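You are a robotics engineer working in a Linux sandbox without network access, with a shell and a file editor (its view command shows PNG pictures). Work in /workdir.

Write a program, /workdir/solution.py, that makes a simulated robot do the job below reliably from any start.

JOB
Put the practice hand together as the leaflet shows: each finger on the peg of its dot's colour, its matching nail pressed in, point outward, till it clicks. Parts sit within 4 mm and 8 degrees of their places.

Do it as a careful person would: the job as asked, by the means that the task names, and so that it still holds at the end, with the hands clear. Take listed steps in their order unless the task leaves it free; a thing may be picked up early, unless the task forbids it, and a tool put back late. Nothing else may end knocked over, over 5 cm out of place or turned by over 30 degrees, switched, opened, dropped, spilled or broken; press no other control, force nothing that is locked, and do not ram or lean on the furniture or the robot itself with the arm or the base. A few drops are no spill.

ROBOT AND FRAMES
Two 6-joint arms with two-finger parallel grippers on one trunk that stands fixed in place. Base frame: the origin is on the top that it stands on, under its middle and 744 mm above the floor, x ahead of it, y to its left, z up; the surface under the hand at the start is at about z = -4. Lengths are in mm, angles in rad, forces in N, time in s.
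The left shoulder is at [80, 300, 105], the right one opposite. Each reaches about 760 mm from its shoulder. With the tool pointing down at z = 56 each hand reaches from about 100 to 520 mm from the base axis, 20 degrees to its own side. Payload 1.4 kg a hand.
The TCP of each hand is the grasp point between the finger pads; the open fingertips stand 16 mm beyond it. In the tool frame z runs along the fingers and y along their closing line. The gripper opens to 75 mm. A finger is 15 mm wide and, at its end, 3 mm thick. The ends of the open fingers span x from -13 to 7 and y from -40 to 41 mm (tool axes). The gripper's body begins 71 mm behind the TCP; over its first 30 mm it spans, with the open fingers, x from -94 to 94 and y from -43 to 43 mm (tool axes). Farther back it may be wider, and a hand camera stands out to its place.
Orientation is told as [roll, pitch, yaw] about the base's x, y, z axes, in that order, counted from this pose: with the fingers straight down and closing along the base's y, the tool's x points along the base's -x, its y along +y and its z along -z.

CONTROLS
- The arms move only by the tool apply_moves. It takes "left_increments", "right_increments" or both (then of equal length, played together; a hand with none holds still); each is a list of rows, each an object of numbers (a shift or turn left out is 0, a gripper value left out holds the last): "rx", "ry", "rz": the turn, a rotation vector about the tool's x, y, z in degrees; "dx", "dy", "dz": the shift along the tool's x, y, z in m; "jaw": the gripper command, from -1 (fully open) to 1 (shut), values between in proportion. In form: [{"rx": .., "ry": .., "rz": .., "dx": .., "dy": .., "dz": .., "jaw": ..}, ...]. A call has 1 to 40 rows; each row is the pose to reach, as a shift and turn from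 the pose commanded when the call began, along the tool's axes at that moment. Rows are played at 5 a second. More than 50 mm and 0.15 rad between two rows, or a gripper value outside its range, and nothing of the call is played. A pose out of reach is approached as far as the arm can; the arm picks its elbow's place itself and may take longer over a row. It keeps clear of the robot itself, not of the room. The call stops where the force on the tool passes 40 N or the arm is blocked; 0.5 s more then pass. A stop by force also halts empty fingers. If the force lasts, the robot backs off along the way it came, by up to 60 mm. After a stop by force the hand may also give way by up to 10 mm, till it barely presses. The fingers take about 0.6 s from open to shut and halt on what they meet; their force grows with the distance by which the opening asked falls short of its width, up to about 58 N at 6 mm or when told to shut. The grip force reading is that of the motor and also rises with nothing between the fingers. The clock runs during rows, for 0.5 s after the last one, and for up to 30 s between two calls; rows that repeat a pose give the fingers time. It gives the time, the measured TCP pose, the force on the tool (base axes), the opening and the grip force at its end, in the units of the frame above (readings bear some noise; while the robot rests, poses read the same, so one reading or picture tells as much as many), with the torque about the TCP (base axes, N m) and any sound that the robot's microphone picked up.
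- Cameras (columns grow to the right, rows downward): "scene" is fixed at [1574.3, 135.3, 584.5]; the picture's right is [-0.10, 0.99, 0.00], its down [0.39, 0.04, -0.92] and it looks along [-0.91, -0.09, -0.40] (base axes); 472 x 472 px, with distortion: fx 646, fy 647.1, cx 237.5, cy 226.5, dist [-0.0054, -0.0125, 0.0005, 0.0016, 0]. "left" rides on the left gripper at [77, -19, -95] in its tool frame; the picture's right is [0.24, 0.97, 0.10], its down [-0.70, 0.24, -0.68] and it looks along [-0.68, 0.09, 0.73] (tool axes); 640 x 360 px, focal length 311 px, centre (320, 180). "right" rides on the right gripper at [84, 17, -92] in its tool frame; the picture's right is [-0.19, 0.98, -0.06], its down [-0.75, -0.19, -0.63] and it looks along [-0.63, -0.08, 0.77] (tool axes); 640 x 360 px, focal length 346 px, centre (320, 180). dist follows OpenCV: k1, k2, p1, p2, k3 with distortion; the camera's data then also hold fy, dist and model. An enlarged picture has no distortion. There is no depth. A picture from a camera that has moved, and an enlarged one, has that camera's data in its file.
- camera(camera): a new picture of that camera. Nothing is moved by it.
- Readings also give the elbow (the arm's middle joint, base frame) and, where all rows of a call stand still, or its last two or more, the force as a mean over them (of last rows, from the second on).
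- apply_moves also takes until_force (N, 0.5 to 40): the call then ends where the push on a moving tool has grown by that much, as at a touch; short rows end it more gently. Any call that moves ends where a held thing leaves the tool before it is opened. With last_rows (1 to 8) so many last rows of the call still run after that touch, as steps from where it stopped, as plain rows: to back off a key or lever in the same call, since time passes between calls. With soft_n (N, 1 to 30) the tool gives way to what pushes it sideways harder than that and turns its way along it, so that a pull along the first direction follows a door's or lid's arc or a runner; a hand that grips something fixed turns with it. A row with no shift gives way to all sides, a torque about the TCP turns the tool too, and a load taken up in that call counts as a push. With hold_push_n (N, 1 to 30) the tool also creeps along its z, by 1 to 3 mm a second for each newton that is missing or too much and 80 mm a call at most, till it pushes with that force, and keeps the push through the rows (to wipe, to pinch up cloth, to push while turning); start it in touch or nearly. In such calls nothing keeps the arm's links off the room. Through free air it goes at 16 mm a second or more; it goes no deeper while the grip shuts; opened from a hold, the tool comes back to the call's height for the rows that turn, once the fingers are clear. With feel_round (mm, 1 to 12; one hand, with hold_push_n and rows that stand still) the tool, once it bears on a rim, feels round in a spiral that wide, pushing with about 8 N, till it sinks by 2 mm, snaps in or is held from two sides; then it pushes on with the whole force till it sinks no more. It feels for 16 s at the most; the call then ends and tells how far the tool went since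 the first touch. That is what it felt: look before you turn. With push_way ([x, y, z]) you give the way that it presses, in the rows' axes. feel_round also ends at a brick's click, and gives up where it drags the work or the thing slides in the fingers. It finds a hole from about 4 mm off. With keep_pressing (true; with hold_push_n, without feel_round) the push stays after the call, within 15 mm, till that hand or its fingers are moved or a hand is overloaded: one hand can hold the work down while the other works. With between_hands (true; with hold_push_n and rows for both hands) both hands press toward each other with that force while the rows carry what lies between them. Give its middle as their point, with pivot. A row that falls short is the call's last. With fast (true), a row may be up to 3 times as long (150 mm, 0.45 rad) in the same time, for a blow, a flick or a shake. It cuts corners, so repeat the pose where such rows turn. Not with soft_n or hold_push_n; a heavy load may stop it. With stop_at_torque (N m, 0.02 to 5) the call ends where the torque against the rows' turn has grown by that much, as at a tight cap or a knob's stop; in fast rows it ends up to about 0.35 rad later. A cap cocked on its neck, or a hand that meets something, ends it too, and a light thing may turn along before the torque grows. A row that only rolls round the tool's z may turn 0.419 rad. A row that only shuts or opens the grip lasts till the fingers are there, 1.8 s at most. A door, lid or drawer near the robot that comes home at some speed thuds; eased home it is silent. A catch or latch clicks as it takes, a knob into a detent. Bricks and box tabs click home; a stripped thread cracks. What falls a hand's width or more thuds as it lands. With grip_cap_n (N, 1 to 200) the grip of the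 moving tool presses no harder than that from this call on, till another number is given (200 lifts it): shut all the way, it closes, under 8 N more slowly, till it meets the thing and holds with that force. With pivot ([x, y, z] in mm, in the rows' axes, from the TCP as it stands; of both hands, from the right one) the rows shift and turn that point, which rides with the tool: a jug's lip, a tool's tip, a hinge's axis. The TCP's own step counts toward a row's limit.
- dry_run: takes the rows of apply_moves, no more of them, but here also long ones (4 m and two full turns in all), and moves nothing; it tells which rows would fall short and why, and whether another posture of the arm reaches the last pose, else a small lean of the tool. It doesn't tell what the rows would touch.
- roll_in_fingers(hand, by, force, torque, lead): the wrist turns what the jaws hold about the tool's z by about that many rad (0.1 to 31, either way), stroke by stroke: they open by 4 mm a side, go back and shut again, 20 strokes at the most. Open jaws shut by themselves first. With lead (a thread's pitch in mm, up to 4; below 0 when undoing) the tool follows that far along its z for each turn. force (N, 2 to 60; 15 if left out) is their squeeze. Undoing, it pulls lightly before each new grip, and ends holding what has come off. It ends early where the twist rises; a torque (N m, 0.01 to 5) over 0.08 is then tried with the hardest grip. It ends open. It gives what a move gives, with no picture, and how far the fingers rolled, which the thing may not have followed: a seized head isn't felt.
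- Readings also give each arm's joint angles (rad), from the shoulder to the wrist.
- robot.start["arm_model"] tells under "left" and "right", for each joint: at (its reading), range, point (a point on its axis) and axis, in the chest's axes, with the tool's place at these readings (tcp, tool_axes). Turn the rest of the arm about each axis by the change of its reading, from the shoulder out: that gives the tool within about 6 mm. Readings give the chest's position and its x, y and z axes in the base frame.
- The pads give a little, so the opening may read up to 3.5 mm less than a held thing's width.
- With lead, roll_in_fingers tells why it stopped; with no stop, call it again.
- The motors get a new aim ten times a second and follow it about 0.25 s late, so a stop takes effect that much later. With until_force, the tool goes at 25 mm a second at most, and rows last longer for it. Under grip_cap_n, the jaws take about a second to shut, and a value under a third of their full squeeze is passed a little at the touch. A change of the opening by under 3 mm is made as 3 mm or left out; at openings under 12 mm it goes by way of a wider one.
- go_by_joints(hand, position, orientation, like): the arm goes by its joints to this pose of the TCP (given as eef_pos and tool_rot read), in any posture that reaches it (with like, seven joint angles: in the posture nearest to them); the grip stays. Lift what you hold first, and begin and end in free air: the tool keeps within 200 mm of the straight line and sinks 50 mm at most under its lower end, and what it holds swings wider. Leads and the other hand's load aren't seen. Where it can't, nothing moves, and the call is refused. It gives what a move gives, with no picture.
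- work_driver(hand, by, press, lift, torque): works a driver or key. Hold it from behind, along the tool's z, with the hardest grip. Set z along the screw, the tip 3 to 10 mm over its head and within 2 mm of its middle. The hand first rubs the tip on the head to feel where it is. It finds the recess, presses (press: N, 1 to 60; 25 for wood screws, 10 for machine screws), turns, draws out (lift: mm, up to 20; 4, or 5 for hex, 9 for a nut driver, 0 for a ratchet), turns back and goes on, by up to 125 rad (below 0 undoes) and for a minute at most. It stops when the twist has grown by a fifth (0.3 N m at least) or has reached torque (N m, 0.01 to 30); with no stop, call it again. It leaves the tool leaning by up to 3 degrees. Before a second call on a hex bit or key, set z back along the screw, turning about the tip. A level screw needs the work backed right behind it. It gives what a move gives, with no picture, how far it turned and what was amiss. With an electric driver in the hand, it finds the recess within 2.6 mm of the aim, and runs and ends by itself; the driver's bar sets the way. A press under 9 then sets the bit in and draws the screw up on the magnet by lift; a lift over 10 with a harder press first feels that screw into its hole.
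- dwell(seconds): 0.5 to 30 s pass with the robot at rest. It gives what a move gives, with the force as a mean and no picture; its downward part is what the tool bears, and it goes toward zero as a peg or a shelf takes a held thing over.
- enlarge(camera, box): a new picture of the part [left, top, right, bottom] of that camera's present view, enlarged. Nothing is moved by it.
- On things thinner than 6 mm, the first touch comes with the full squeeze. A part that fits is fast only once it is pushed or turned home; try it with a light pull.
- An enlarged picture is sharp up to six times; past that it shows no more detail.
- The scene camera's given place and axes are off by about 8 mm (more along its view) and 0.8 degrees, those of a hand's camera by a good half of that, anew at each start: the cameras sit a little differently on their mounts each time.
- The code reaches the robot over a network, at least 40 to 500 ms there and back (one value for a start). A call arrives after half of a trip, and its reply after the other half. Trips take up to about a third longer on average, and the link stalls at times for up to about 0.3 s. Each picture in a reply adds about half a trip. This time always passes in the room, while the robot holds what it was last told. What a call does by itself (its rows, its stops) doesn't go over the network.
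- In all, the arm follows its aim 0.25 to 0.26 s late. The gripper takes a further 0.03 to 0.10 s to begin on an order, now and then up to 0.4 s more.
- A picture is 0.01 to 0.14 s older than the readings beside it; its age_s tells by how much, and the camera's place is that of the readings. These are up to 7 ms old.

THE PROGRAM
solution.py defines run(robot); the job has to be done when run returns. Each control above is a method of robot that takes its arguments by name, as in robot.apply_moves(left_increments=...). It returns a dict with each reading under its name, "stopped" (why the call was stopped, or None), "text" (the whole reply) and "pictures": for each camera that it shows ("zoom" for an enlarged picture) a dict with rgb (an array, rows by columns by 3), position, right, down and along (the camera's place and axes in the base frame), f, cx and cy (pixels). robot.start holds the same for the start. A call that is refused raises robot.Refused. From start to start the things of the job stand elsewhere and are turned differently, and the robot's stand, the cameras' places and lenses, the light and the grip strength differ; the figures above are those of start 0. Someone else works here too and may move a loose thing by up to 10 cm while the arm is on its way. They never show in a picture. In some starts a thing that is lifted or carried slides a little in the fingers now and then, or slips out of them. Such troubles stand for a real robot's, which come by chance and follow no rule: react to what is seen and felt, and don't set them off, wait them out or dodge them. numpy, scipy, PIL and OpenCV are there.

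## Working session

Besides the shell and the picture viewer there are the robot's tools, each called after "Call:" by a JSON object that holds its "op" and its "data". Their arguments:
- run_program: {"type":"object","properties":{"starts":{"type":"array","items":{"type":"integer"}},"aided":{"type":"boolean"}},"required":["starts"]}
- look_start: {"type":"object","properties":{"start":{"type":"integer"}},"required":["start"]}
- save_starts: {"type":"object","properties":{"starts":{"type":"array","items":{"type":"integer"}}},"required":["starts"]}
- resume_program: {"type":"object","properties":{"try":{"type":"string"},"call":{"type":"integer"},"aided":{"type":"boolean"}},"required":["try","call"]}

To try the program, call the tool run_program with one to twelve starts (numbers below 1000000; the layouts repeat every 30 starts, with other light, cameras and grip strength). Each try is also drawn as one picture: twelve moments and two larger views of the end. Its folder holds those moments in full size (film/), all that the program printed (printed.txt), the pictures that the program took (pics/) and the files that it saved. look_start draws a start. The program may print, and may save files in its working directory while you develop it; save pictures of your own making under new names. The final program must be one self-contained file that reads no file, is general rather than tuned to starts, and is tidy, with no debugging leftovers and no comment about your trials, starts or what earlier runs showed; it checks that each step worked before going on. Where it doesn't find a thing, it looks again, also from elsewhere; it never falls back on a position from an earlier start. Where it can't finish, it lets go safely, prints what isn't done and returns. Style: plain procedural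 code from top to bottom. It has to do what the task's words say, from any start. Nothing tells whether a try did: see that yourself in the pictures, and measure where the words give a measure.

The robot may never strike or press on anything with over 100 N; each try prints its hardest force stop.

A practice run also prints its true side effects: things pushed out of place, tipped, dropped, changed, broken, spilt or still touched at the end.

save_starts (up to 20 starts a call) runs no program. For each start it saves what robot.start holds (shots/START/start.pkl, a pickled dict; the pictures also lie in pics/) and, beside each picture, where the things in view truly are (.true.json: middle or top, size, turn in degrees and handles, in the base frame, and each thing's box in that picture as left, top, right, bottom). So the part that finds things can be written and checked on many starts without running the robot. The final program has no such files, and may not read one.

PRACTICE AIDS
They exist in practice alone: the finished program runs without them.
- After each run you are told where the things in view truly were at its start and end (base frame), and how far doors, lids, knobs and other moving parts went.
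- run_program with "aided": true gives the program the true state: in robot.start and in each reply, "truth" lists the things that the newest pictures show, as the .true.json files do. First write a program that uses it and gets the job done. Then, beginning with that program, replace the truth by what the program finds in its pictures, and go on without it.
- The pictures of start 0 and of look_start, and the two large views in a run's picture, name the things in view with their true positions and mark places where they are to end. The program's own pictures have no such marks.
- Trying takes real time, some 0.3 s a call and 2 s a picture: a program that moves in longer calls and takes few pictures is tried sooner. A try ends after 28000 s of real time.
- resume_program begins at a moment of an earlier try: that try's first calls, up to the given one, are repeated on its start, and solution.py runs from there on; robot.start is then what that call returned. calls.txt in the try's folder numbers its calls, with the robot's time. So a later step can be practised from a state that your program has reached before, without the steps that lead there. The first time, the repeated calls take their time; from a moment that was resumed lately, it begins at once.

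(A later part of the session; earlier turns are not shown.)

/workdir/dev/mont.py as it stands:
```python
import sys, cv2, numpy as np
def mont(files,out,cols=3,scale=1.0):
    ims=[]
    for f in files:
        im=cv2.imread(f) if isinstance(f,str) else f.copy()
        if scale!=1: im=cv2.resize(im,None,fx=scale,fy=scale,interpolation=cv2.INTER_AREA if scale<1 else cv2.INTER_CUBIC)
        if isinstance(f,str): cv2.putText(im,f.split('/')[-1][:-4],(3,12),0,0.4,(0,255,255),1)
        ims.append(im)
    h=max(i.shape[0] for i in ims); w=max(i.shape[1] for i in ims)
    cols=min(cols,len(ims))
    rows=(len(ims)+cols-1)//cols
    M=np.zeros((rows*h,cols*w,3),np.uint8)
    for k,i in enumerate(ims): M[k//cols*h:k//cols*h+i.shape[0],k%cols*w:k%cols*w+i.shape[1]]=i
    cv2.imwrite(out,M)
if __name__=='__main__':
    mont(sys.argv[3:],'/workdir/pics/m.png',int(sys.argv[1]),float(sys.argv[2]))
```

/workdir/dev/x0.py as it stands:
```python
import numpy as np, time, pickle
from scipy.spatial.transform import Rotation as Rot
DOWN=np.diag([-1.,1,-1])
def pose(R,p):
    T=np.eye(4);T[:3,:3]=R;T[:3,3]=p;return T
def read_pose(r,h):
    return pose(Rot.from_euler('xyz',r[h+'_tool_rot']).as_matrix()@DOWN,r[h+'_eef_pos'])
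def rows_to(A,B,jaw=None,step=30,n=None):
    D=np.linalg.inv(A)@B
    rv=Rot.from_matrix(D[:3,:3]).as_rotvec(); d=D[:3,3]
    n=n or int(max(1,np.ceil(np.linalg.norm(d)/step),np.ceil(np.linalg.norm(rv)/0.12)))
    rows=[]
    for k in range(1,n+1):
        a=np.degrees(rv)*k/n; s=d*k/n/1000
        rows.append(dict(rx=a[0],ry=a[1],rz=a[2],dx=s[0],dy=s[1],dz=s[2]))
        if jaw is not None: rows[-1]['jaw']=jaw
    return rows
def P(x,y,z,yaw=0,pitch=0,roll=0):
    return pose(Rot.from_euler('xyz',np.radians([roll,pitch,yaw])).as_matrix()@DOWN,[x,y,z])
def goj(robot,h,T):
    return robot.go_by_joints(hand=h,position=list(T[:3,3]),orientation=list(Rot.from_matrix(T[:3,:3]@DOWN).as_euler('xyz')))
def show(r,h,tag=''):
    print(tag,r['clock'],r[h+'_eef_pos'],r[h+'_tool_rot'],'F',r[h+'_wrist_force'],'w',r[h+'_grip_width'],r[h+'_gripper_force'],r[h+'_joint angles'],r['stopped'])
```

```bash
cd /workdir; head -c 16000 runs/005_start4/printed.txt | grep -v '^right_' | cut -c1-230 | sed 's/ w 7.*None//' | head -120; ls runs/005_start4/pics | tail -12;  python3 dev/mont.py 3 1 $(ls runs/005_start4/pics/*.png | tail -6)
```

```text
0.6737480163574219 clock: 1.6
left_eef_pos: [396.3, 295.7, 116.0]
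left_tool_rot: [-0.007, 0.016, -0.004]
left_wrist_force: [-0.1, -0.1, -0.4]
left_mean force: [0.07, -0.31, 0.19]
left_wrist_torque: [0.0, 0.0, -0.01]
left_grip_width: 74.9
left_gripper_force: 0.1
left_joint angles: [0.009, 0.438, 0.0, 1.326, 1.393, 1.564, 0.005]
left_elbow: [192.0, 298.9, 343.8]
chest position: [0.0, -0.0, 105.0]
chest axes: [[1.0, 0.0, 0.0], [0.0, 1.0, 0.0], [0.0, 0.0, 1.0]]
head pan, tilt: [0.072, 0.915] ['stopped', 'text', 'clock', 'left_eef_pos', 'left_tool_rot', 'left_wrist_force', 'left_mean force', 'left_wrist_torque', 'left_grip_width', 'left_gripper_force', 'left_joint angles', 'left_elbow', '
0.35848188400268555 clock: 2.4
left_eef_pos: [396.3, 295.7, 116.0]
left_tool_rot: [-0.007, 0.016, -0.004]
left_wrist_force: [0.5, -0.2, -0.1]
left_mean force: [0.04, 0.11, -0.22]
left_wrist_torque: [0.0, 0.03, 0.03]
left_grip_width: 74.9
left_gripper_force: 0.0
left_joint angles: [0.009, 0.438, 0.0, 1.326, 1.393, 1.564, 0.005]
left_elbow: [192.0, 298.9, 343.8]
left joints allow a turn about the tool's z of: [2.094, -2.094]
chest position: [0.0, -0.0, 105.0]
chest axes: [[1.0, 0.0, 0.0], [0.0, 1.0, 0.0], [0.0, 0.0, 1.0]]
head pan, tilt: [0.072, 0.915] []
0.5120532512664795 clock: 3.4
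left_eef_pos: [331.5, 199.0, 99.4]
left_tool_rot: [-0.005, 0.004, 0.001]
left_wrist_force: [4.2, -0.6, 0.6]
left_wrist_torque: [-0.02, 0.02, -0.02]
left_grip_width: 74.9
left_gripper_force: 0.0
left_joint angles: [0.307, 0.23, 0.0, 1.669, 1.244, 1.566, 0.307]
left_elbow: [137.0, 275.9, 362.1]
chest position: [0.0, -0.0, 105.0]
chest axes: [[1.0, 0.0, 0.0], [0.0, 1.0, 0.0], [0.0, 0.0, 1.0]]
head pan, tilt: [0.072, 0.915]
goj 3.4 [331.5, 199.0, 99.4] [-0.005, 0.004, 0.001] F [4.2, -0.6, 0.6]
[330. 100. 100.] 4.8 [328.9, 99.0, 100.6] [-0.011, 0.003, 0.003] F [0.3, 0.1, 0.5]
0.6730449199676514
 dwell 6.3 [328.9, 99.0, 100.7] [-0.011, 0.003, 0.003] F [-1.5, 1.5, -1.1]
[330. 100. 100.] 8.7 [330.8, 100.6, 97.9] [-0.002, 0.005, -1.038] F [2.0, -0.9, 2.0]
1.270754098892212
 dwell 10.3 [330.8, 100.7, 98.1] [-0.002, 0.005, -1.038] F [1.4, -0.4, 0.6]
[250. 150.  60.] 13.7 [249.9, 148.6, 59.7] [0.007, 0.003, 0.512] F [1.2, -0.8, -0.9]
1.5219945907592773
 dwell 15.3 [249.5, 149.2, 59.6] [0.002, 0.0, 0.518] F [0.0, 0.9, 0.7]
[330. 200. 100.] 16.8 [328.7, 199.6, 98.6] [0.004, -0.005, -0.002] F [-0.8, -0.4, -1.5]
0.7127096652984619
 dwell 18.4 [329.4, 199.3, 99.7] [0.003, -0.007, 0.0] F [-2.3, 0.6, -0.8]
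[331. 200. 100.] 19.2 [330.7, 199.0, 99.5] [0.003, -0.007, 0.0] F [-0.9, -0.6, -0.8]
[332. 200. 100.] 20.0 [331.9, 200.4, 100.1] [0.003, -0.005, -0.002] F [-2.9, 1.2, -0.1]
[333. 200. 100.] 20.8 [331.9, 200.3, 100.1] [0.003, -0.005, -0.002] F [-1.9, -0.8, -0.6]
[334. 200. 100.] 21.6 [333.1, 199.6, 100.1] [0.003, -0.005, -0.002] F [-2.6, 0.7, -0.8]
[335. 200. 100.] 22.4 [334.4, 199.4, 100.0] [0.003, -0.007, -0.001] F [-1.8, 0.0, -0.3]
[334. 200. 100.] 23.1 [334.4, 199.2, 100.0] [0.003, -0.007, -0.001] F [-1.0, 0.2, -0.2]
[333. 200. 100.] 23.9 [334.4, 199.3, 100.0] [0.003, -0.007, -0.001] F [1.4, 0.0, -0.1]
[332. 200. 100.] 24.7 [333.6, 199.7, 99.5] [0.003, -0.004, -0.002] F [1.3, -0.6, 0.9]
[331. 200. 100.] 25.5 [332.6, 199.9, 99.6] [0.003, -0.004, -0.002] F [4.4, -1.0, 1.6]
[330. 200. 100.] 26.3 [330.6, 199.7, 99.5] [0.005, -0.002, -0.004] F [2.1, -0.8, -0.1]
[329. 200. 100.] 27.1 [329.8, 200.6, 98.9] [0.005, 0.0, -0.002] F [2.6, -0.9, 0.1]
[328. 200. 100.] 27.9 [329.0, 200.6, 99.4] [0.005, -0.002, -0.003] F [1.3, 0.3, 0.5]
[327. 200. 100.] 28.6 [327.9, 200.6, 99.6] [0.005, -0.002, -0.003] F [1.1, -1.1, 0.1]
[326. 200. 100.] 29.4 [326.3, 200.8, 98.9] [0.005, 0.0, -0.003] F [1.5, -0.2, 1.1]
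[325. 200. 100.] 30.2 [325.6, 201.3, 98.8] [0.005, 0.0, -0.002] F [0.6, -0.1, -1.0]
[326. 200. 100.] 31.0 [325.6, 200.7, 98.8] [0.005, -0.002, -0.002] F [0.6, 0.5, 0.0]
[327. 200. 100.] 31.8 [325.7, 200.8, 99.0] [0.005, -0.002, -0.002] F [-2.0, 0.2, -0.9]
[328. 200. 100.] 32.6 [326.9, 200.8, 99.6] [0.004, -0.005, -0.002] F [-0.8, 1.3, -0.5]
[329. 200. 100.] 33.4 [328.4, 200.2, 99.5] [0.004, -0.005, -0.002] F [-1.9, 0.9, -0.7]
[330. 200. 100.] 34.2 [329.5, 199.4, 99.7] [0.004, -0.005, -0.004] F [-0.4, 0.1, -0.2]
[330. 201. 100.] 35.0 [329.5, 199.8, 99.7] [0.004, -0.005, -0.004] F [-4.5, 0.7, -2.1]
[330. 202. 100.] 35.7 [330.1, 201.3, 99.8] [0.004, -0.007, -0.002] F [-0.2, -0.1, -0.2]
[330. 203. 100.] 36.5 [329.8, 201.7, 99.6] [0.004, -0.004, -0.001] F [0.3, 0.4, -0.2]
[330. 204. 100.] 37.3 [330.2, 203.5, 99.7] [0.004, -0.004, -0.001] F [1.3, -0.6, 0.8]
[330. 205. 100.] 38.1 [330.2, 203.4, 99.7] [0.004, -0.004, -0.001] F [1.5, -1.1, 0.5]
[330. 204. 100.] 38.9 [330.2, 203.4, 99.7] [0.004, -0.004, -0.001] F [0.8, -0.4, 0.4]
[330. 203. 100.] 39.7 [330.1, 202.5, 99.6] [0.004, -0.004, -0.003] F [0.1, -0.6, 0.3]
[330. 202. 100.] 40.4 [330.0, 202.1, 99.6] [0.004, -0.004, -0.003] F [0.6, -0.2, -0.3]
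[330. 201. 100.] 41.2 [329.9, 202.1, 99.6] [0.004, -0.004, -0.003] F [-0.3, 0.2, -0.8]
[330. 200. 100.] 42.0 [329.5, 201.6, 99.7] [0.004, -0.004, -0.001] F [-1.0, 0.9, 0.0]
[330. 199. 100.] 42.8 [329.4, 201.1, 99.7] [0.004, -0.004, -0.001] F [1.0, 0.6, -1.0]
[330. 198. 100.] 43.6 [329.2, 200.0, 99.7] [0.004, -0.004, -0.001] F [-0.7, 0.9, -0.1]
[330. 197. 100.] 44.4 [328.6, 198.6, 99.6] [0.004, -0.004, -0.001] F [-1.6, 1.1, -1.0]
[330. 196. 100.] 45.2 [329.6, 197.7, 99.8] [0.004, -0.005, 0.0] F [1.1, 0.7, -0.3]
[330. 195. 100.] 46.0 [329.3, 196.6, 99.7] [0.004, -0.005, 0.0] F [-0.8, 1.0, 0.7]
[330. 196. 100.] 46.7 [329.7, 197.9, 100.0] [0.003, -0.005, 0.003] F [-1.0, 0.6, -0.7]
[330. 197. 100.] 47.5 [329.4, 197.3, 99.8] [0.003, -0.005, 0.002] F [-0.4, -0.7, -0.8]
[330. 198. 100.] 48.3 [329.8, 198.1, 99.9] [0.003, -0.005, 0.002] F [-0.1, -0.8, 0.3]
[330. 199. 100.] 49.1 [329.9, 198.4, 99.9] [0.004, -0.005, 0.0] F [0.7, -0.8, 0.5]
[330. 200. 100.] 49.9 [329.3, 199.3, 99.4] [0.004, -0.002, -0.002] F [-1.6, 1.0, -0.6]
[330. 200. 101.] 50.7 [328.5, 198.9, 99.4] [0.005, 0.0, -0.004] F [-3.3, 1.6, -3.2]
[330. 200. 102.] 51.5 [329.3, 200.0, 100.7] [0.005, -0.002, -0.002] F [-0.2, 0.1, -0.4]
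[330. 200. 103.] 52.2 [329.0, 200.2, 101.1] [0.005, 0.0, -0.002] F [-4.3, 0.1, -1.5]
[330. 200. 104.] 53.0 [329.8, 199.7, 102.6] [0.005, -0.002, -0.002] F [-1.5, -0.3, -1.3]
[330. 200. 105.] 53.8 [329.4, 199.7, 102.7] [0.005, 0.0, -0.002] F [0.3, 0.2, -0.9]
[330. 200. 104.] 54.6 [329.6, 199.9, 102.7] [0.005, -0.002, -0.002] F [1.6, -2.8, -0.1]
[330. 200. 103.] 55.4 [329.9, 199.5, 102.5] [0.004, -0.002, -0.002] F [0.8, -0.3, 0.3]
[330. 200. 102.] 56.2 [329.9, 199.4, 102.0] [0.004, -0.004, -0.002] F [0.9, -0.3, 1.2]
[330. 200. 101.] 57.0 [330.3, 199.2, 101.9] [0.004, -0.005, -0.002] F [-0.1, -0.4, 0.9]
[330. 200. 100.] 57.8 [330.7, 199.3, 101.3] [0.003, -0.007, -0.002] F [0.6, -0.5, 0.4]
[330. 200.  99.] 58.5 [329.9, 199.2, 100.2] [0.003, -0.005, -0.002] F [0.8, -0.2, 0.5]
[330. 200.  98.] 59.3 [330.0, 199.1, 99.6] [0.003, -0.005, -0.002] F [0.2, -0.1, 0.9]
[330. 200.  97.] 60.1 [329.3, 199.2, 97.4] [0.003, -0.004, -0.004] F [1.1, -0.2, 1.1]
[330. 200.  96.] 60.9 [329.7, 199.4, 96.5] [0.003, -0.005, -0.002] F [-0.1, -0.3, 1.0]
[330. 200.  95.] 61.7 [329.6, 199.4, 96.5] [0.003, -0.005, -0.002] F [-0.6, -0.9, 0.7]
[330. 200.  96.] 62.5 [329.4, 199.5, 96.7] [0.003, -0.004, -0.002] F [-0.1, 0.1, -0.2]
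[330. 200.  97.] 63.3 [329.2, 199.7, 96.9] [0.003, -0.002, -0.002] F [-1.5, -0.3, -0.3]
[330. 200.  98.] 64.0 [329.3, 199.7, 96.9] [0.003, -0.004, -0.002] F [-0.3, -0.7, 0.1]
[330. 200.  99.] 64.8 [329.5, 199.3, 98.2] [0.003, -0.004, -0.002] F [-1.2, 1.3, -0.8]
[330. 200. 100.] 65.6 [329.9, 199.7, 99.3] [0.003, -0.004, -0.002] F [-1.4, 0.9, 0.5]
{'stopped': None, 'text': 'left hand would fall short: row 2 (row 2: joint 4 at its end (1 is at the shoulder); short by 168.0 mm and 0.0 rad; no clear posture reaches the last pose from here)', 'left hand would fall short': 'row 
0.3893916606903076 taken ['stopped', 'text', 'taken', 'truth', 'pictures']
0.3390052318572998 2.00 times; it has an f, cx and cy of its own (360, 640, 3)
0.3465712070465088 1.00 times; it has an f, cx and cy of its own (360, 640, 3)
084_left.json
084_left.png
085_zoom.json
085_zoom.png
086_zoom.json
086_zoom.png
088_right.json
088_right.png
089_zoom.json
089_zoom.png
090_zoom.json
090_zoom.png
```

View /workdir/pics/m.png

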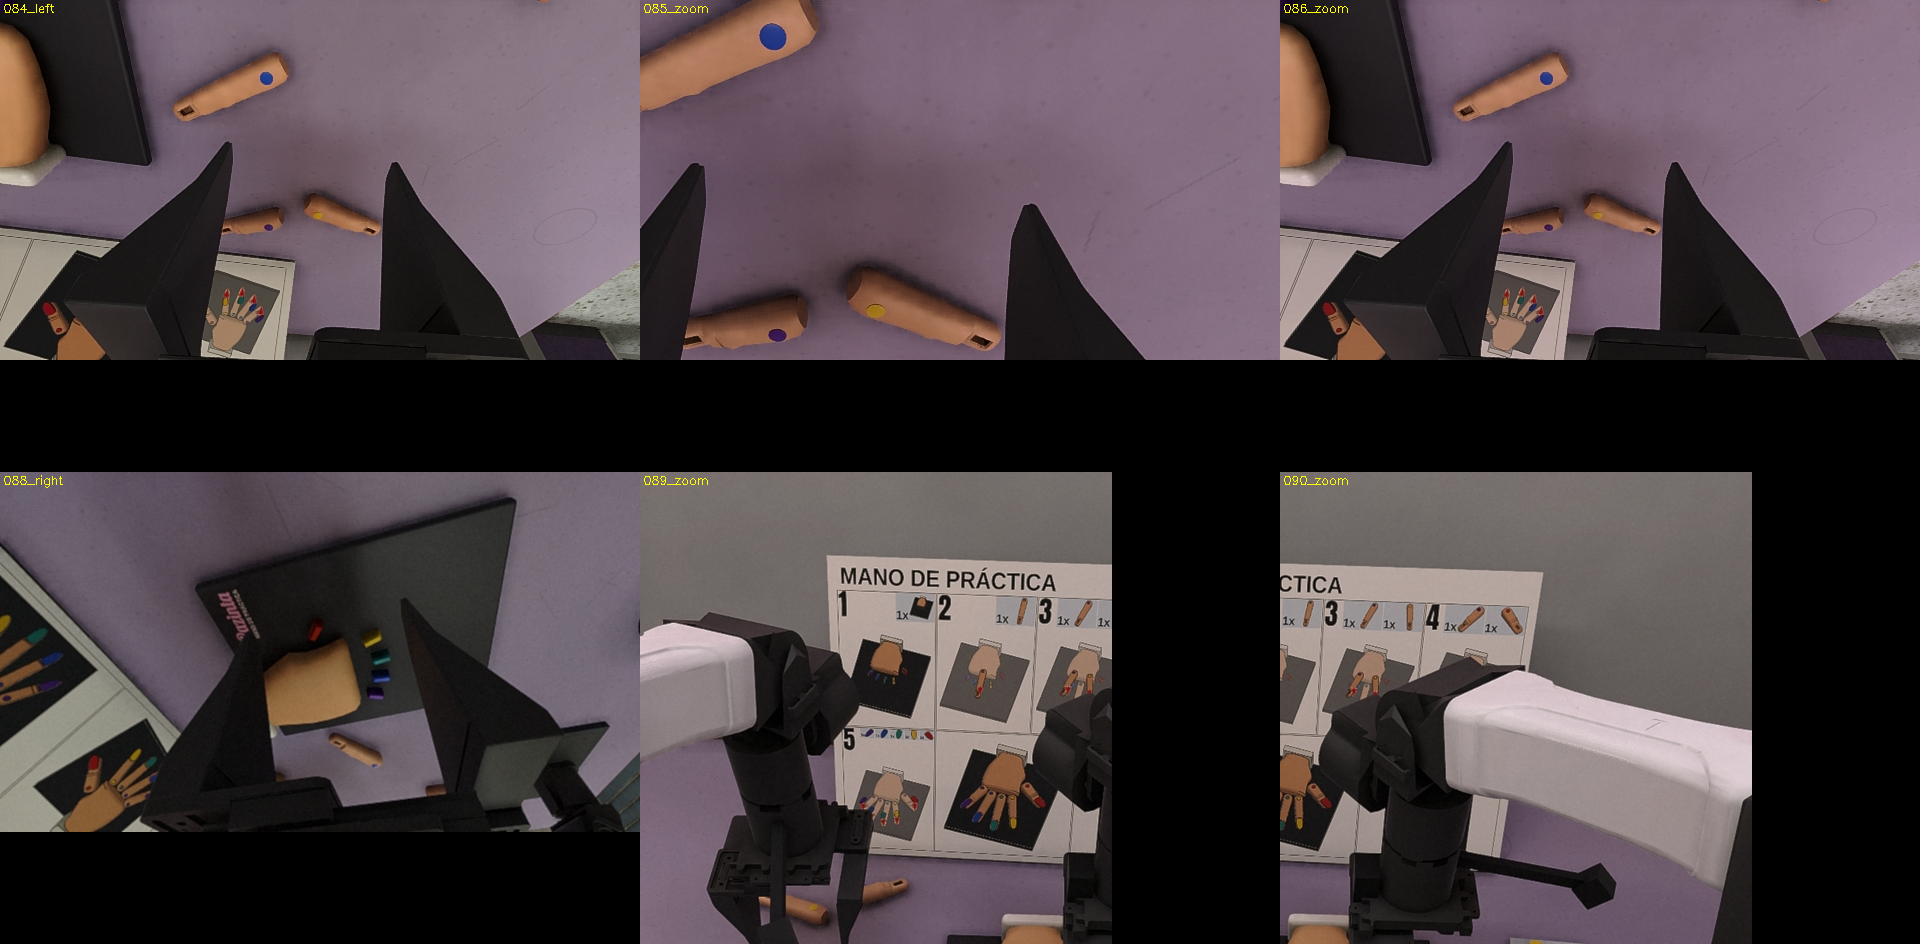

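```bash
cd /workdir; cat > dev/t.py <<'E'
import sys; sys.path.insert(0,'dev')
from x0 import *
from mont import mont
np.set_printoptions(precision=2,suppress=True,linewidth=200)
for i in range(0,40,2):
    s=pickle.load(open(f'shots/{i}/start.pkl','rb'))
    o=[]
    for h in ('left','right'):
        p=s['pictures'][h]; T=read_pose(s,h)
        C=np.linalg.inv(T)@pose(np.c_[p['right'],p['down'],p['along']],p['position'])
        o+= [C[:3,3].round(0),C[:3,2],p['f'],p.get('dist'),s[h+'_eef_pos']]
    print(i,*o)
mont([f'shots/{i}/pics/000_{h}.png' for i in range(1,13) for h in ('left','right')],'pics/m.png',4,0.7)
E
python3 dev/t.py
```

```text
0 [ 78. -20. -95.] [-0.68  0.09  0.73] 310.6 None [396.4, 296.7, 121.3] [ 83.  15. -93.] [-0.63 -0.08  0.77] 345.6 None [397.9, -296.7, 125.5]
2 [ 87. -16. -96.] [-0.62  0.14  0.77] 327.0 None [396.2, 296.1, 116.6] [ 73.  16. -92.] [-0.69 -0.12  0.71] 341.8 None [395.4, -296.6, 121.9]
4 [ 86. -15. -96.] [-0.65  0.09  0.75] 302.8 None [396.3, 295.9, 116.0] [ 84.  11. -97.] [-0.66 -0.13  0.74] 291.4 None [396.7, -296.4, 121.1]
6 [ 76. -16. -93.] [-0.66  0.18  0.73] 295.8 None [397.5, 296.6, 118.3] [ 82.  11. -96.] [-0.68 -0.07  0.73] 349.7 None [395.0, -296.4, 121.8]
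8 [ 84. -21. -95.] [-0.64  0.11  0.76] 296.9 None [396.3, 296.9, 116.3] [ 79.  14. -93.] [-0.59 -0.1   0.8 ] 353.7 None [396.1, -296.8, 121.6]
10 [ 89. -16. -95.] [-0.6   0.09  0.79] 333.0 None [305.0, 296.5, 126.8] [ 81.  15. -92.] [-0.69 -0.11  0.71] 296.4 None [396.8, -296.2, 121.5]
12 [ 87. -12. -96.] [-0.6   0.17  0.78] 338.2 None [396.5, 297.2, 114.8] [ 76.  10. -93.] [-0.61 -0.16  0.78] 290.5 None [161.1, -540.2, 128.4]
14 [ 79. -21. -94.] [-0.7   0.13  0.7 ] 332.2 None [396.8, 296.2, 116.7] [ 76.  20. -92.] [-0.56 -0.18  0.81] 349.0 None [396.3, -297.0, 122.0]
16 [ 78. -15. -91.] [-0.6   0.09  0.8 ] 323.5 None [396.7, 297.1, 117.0] [ 80.  20. -95.] [-0.61 -0.18  0.77] 326.0 None [396.4, -296.6, 121.3]
18 [ 85. -14. -93.] [-0.65  0.18  0.74] 294.9 None [394.0, 296.3, 117.4] [ 77.  10. -95.] [-0.6  -0.17  0.78] 334.2 None [396.2, -296.9, 121.5]
20 [ 80. -17. -93.] [-0.59  0.13  0.8 ] 300.3 None [392.7, 296.3, 117.8] [ 82.  21. -95.] [-0.59 -0.13  0.8 ] 314.8 None [396.6, -296.5, 121.3]
22 [ 87. -13. -95.] [-0.61  0.11  0.79] 346.9 None [397.0, 296.5, 116.8] [ 78.  20. -91.] [-0.68 -0.12  0.73] 352.5 None [397.1, -296.3, 121.3]
24 [ 83. -19. -92.] [-0.66  0.19  0.73] 334.6 None [396.1, 296.3, 116.7] [ 78.  14. -95.] [-0.63 -0.19  0.75] 301.2 None [396.9, -296.9, 121.1]
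26 [ 83. -11. -91.] [-0.67  0.09  0.73] 293.7 None [397.4, 296.4, 119.4] [ 79.  16. -96.] [-0.62 -0.06  0.78] 288.1 None [395.8, -296.5, 121.5]
28 [ 86. -17. -93.] [-0.69  0.17  0.7 ] 306.4 None [397.9, 296.6, 114.5] [ 84.  17. -96.] [-0.59 -0.18  0.79] 281.9 None [306.7, -299.5, 180.4]
30 [ 85. -19. -96.] [-0.57  0.18  0.8 ] 321.5 None [396.3, 296.4, 121.4] [ 84.  14. -94.] [-0.7  -0.13  0.7 ] 305.3 None [397.8, -296.4, 125.8]
32 [ 84. -14. -91.] [-0.67  0.16  0.72] 326.7 None [396.6, 296.4, 116.8] [ 80.  19. -94.] [-0.65 -0.18  0.74] 286.6 None [395.4, -296.7, 121.9]
34 [ 84. -12. -92.] [-0.59  0.17  0.79] 318.8 None [396.4, 296.1, 116.3] [ 77.  13. -95.] [-0.67 -0.2   0.71] 316.9 None [396.9, -296.5, 121.2]
36 [ 77. -17. -93.] [-0.68  0.1   0.73] 313.5 None [397.3, 296.7, 118.3] [ 81.  21. -93.] [-0.68 -0.09  0.72] 324.8 None [394.9, -296.4, 121.8]
38 [ 85. -20. -96.] [-0.69  0.13  0.71] 313.8 None [396.2, 297.0, 116.3] [ 76.  17. -93.] [-0.61 -0.09  0.79] 289.3 None [395.8, -296.9, 121.7]
```

View /workdir/pics/m.png

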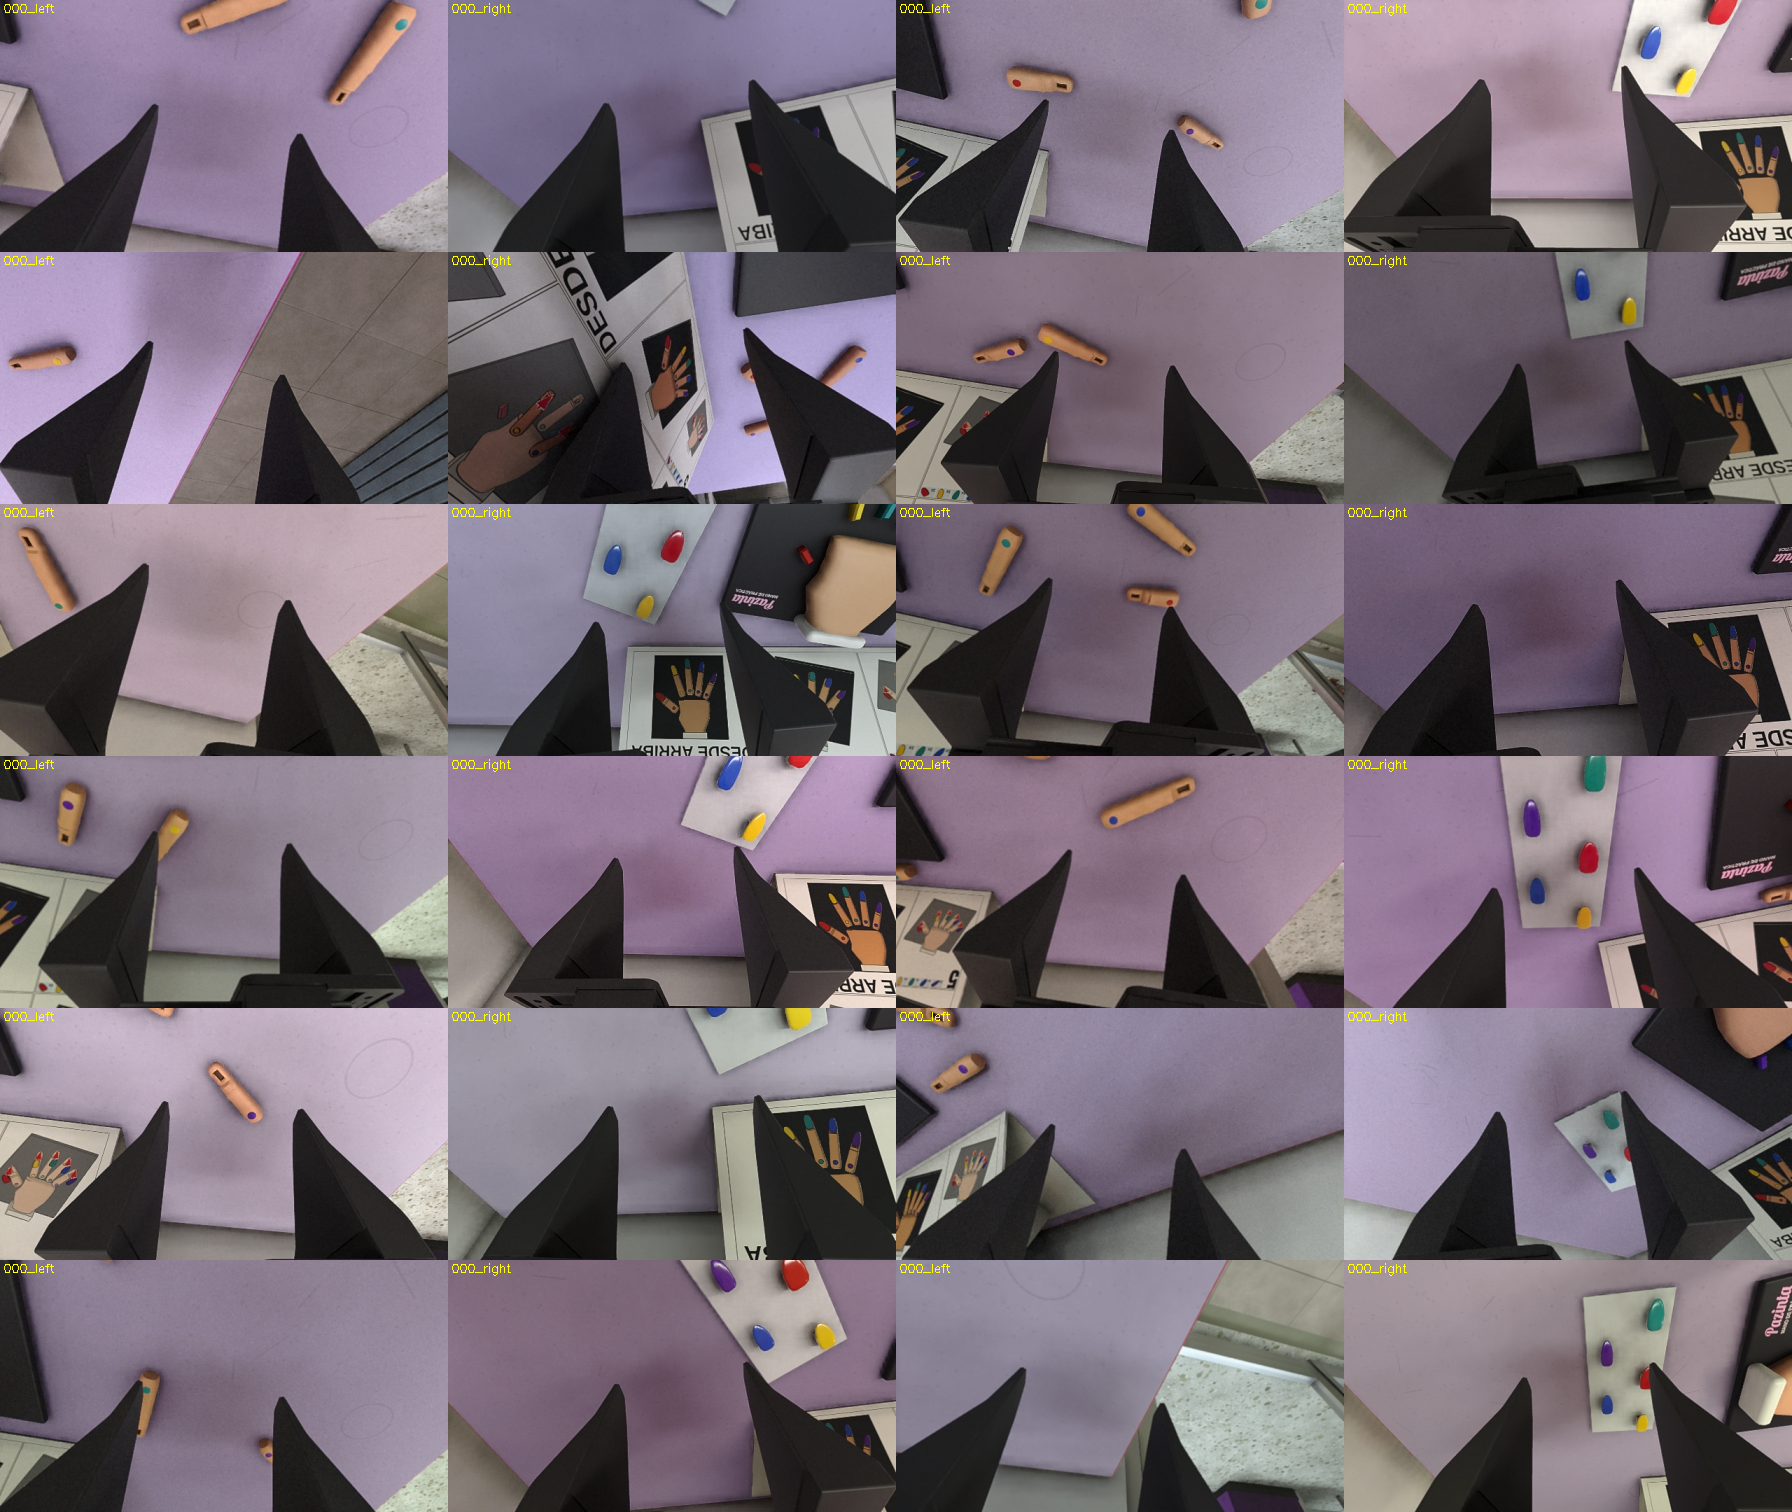

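```bash
cd /workdir; cat >> dev/x0.py <<'E'
LOG=[]
def snap(robot,h,pts=(),tag=''):
    r=robot.dwell(seconds=0.5)
    p=robot.camera(camera=h)['pictures'][h]
    e=dict(tag=tag,h=h,r={k:v for k,v in r.items() if k not in('pictures','text')},pics=[p])
    R=np.c_[p['right'],p['down'],p['along']]
    for X,half in pts:
        c=R.T@(np.array(X)-p['position']); u=p['f']*c[0]/c[2]+320; v=p['f']*c[1]/c[2]+180
        hh=min(180,max(30,p['f']*half/c[2])); hw=hh*16/9
        u=np.clip(u,hw,640-hw); v=np.clip(v,hh,360-hh)
        e['pics'].append(robot.enlarge(camera=h,box=[int(u-hw),int(v-hh),int(u+hw),int(v+hh)])['pictures']['zoom'])
    LOG.append(e)
def jaw(robot,h,w,**k):
    return robot.apply_moves(**{h+'_increments':[dict(jaw=1-2*w/75)]*2},**k)
def save():
    pickle.dump(LOG,open('log.pkl','wb'))
E
cat dev/x0.py > solution.py; cat >> solution.py <<'E'
def mv(robot,h,A,B,**k):
    r=robot.apply_moves(**{h+'_increments':rows_to(A,B,step=15)},**k); show(r,h); return r
def run(robot):
    h='left'
    A=P(344,143,50,-53); goj(robot,h,A); jaw(robot,h,40); snap(robot,h,[((344,143,5),45)],'f')
    B=P(344,143,13,-53); mv(robot,h,A,B); snap(robot,h,[((344,143,5),45)],'f')
    show(jaw(robot,h,0),h); snap(robot,h,[((344,143,5),45)],'f')
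    A=P(344,143,100,-53); mv(robot,h,B,A); snap(robot,h,[((344,143,92),45)],'f')
    h='right'
    A=P(341,-229,50,-2); goj(robot,h,A); jaw(robot,h,35); snap(robot,h,[((341,-229,10),25)],'n')
    B=P(341,-229,25,-2); mv(robot,h,A,B); snap(robot,h,[((341,-229,10),25)],'n')
    show(jaw(robot,h,0,grip_cap_n=15),h); snap(robot,h,[((341,-229,10),25)],'n')
    A=P(341,-229,55,-2); mv(robot,h,B,A); snap(robot,h,[((341,-229,10),20),((341,-229,40),20)],'n')
    mv(robot,h,A,P(341,-229,120,-2))
    goj(robot,'left',P(300,45,200,0,0,-75)); goj(robot,'right',P(300,-45,200,0,0,75))
    snap(robot,'left',[((300,-28,196),15)],'u'); snap(robot,'right',[((300,28,196),40),((300,28,196),20)],'u')
    goj(robot,'left',P(270,45,200,0,0,-90)); snap(robot,'right',[((270,28,196),40),((270,28,196),20)],'u')
    goj(robot,'left',P(350,45,200,0,0,-90)); snap(robot,'left',[((300,-28,196),15)],'u')
    save()
E
```

```text
(no output)
```

Call:
{"op": "run_program", "data": {"starts": [4], "aided": true}}

```text
start 4: the program ran to its end; ended at 36 s after 54 calls; force stops 0; side effects: ph nail0 is still touched; ph finger3 is still touched; picture: runs/006_start4/film.png
truly, at the start (base frame, mm): practice hand board middle [311.0, -25.0, 18.0], turned -88.0 degrees; practice thumb middle [120.0, 206.0, 1.0], turned 124.0 degrees; practice index finger middle [452.0, 256.0, 1.0], turned 160.0 degrees; practice middle finger middle [202.0, 315.0, 1.0], turned -95.0 degrees; practice ring finger middle [344.0, 143.0, 1.0], turned 37.0 degrees; practice little finger middle [479.0, 166.0, 1.0], turned 30.0 degrees; red false nail middle [341.0, -229.0, 9.0], turned -92.0 degrees; yellow false nail middle [413.0, -231.0, 9.0], turned -92.0 degrees; teal false nail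 middle [268.0, -226.0, 9.0], turned -92.0 degrees; blue false nail middle [375.0, -277.0, 9.0], turned -92.0 degrees; purple false nail middle [303.0, -275.0, 9.0], turned -92.0 degrees; nail holder middle [344.0, -252.0, 0.0], turned -92.0 degrees; leaflet middle [639.0, 7.0, 127.0], turned -90.0 degrees
truly, at the end (base frame, mm): practice hand board middle [311.0, -25.0, 18.0], turned -88.0 degrees; practice thumb middle [120.0, 206.0, 1.0], turned 124.0 degrees; practice index finger middle [452.0, 256.0, 1.0], turned 160.0 degrees; practice middle finger middle [202.0, 315.0, 1.0], turned -95.0 degrees; practice ring finger middle [355.0, 33.0, 199.0], turned 176.0 degrees; practice little finger middle [479.0, 166.0, 1.0], turned 30.0 degrees; red false nail middle [307.0, -31.0, 188.0], turned -92.0 degrees; yellow false nail middle [413.0, -234.0, 9.0], turned -92.0 degrees; teal false nail middle [268.0, -229.0, 9.0], turned -92.0 degrees; blue false nail middle [375.0, -280.0, 9.0], turned -92.0 degrees; purple false nail middle [302.0, -277.0, 9.0], turned -92.0 degrees; nail holder middle [344.0, -255.0, 0.0], turned -92.0 degrees; leaflet middle [639.0, 7.0, 127.0], turned -90.0 degrees
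 5.0 [343.9, 142.0, 15.2] [-0.002, -0.005, -0.925] F [1.3, -0.1, 0.3] w 40.0 0.0 [0.555, 0.424, 0.0, 1.751, 0.962, 1.567, -0.368] None
 7.4 [344.1, 142.5, 15.4] [0.002, -0.004, -0.923] F [0.3, 0.5, -0.3] w 16.0 54.2 [0.555, 0.424, 0.0, 1.751, 0.963, 1.571, -0.368] None
 10.6 [343.0, 144.1, 96.7] [-0.003, 0.009, -0.923] F [0.8, -0.9, -1.6] w 16.0 54.2 [0.553, 0.365, 0.0, 1.506, 1.279, 1.571, -0.37] None
 16.5 [342.0, -229.2, 27.8] [0.005, -0.002, -0.032] F [-0.6, -0.5, 1.6] w 34.9 0.0 [0.208, 0.295, 0.0, 1.878, 0.965, 1.566, 0.239] None
 20.0 [340.9, -229.3, 25.9] [0.002, 0.0, -0.031] F [-0.5, -1.0, 0.9] w 16.6 13.1 [0.208, 0.295, 0.0, 1.887, 0.958, 1.569, 0.241] None
 22.3 [340.8, -230.1, 52.5] [0.0, 0.009, -0.033] F [-4.3, -1.2, -1.9] w 16.6 12.6 [0.206, 0.271, 0.0, 1.81, 1.07, 1.569, 0.241] None
 25.3 [341.8, -229.6, 116.3] [0.0, 0.005, -0.033] F [-0.1, -0.7, -0.4] w 16.6 12.6 [0.208, 0.237, 0.0, 1.595, 1.314, 1.569, 0.241] None
```

```bash
cd /workdir; ls runs/006_start4/ ; python3 dev/mont.py 3 1 $(ls runs/006_start4/pics/*zoom.png)
```

```text
calls.txt
film
film.png
log.pkl
pics
printed.txt
solution.py
```

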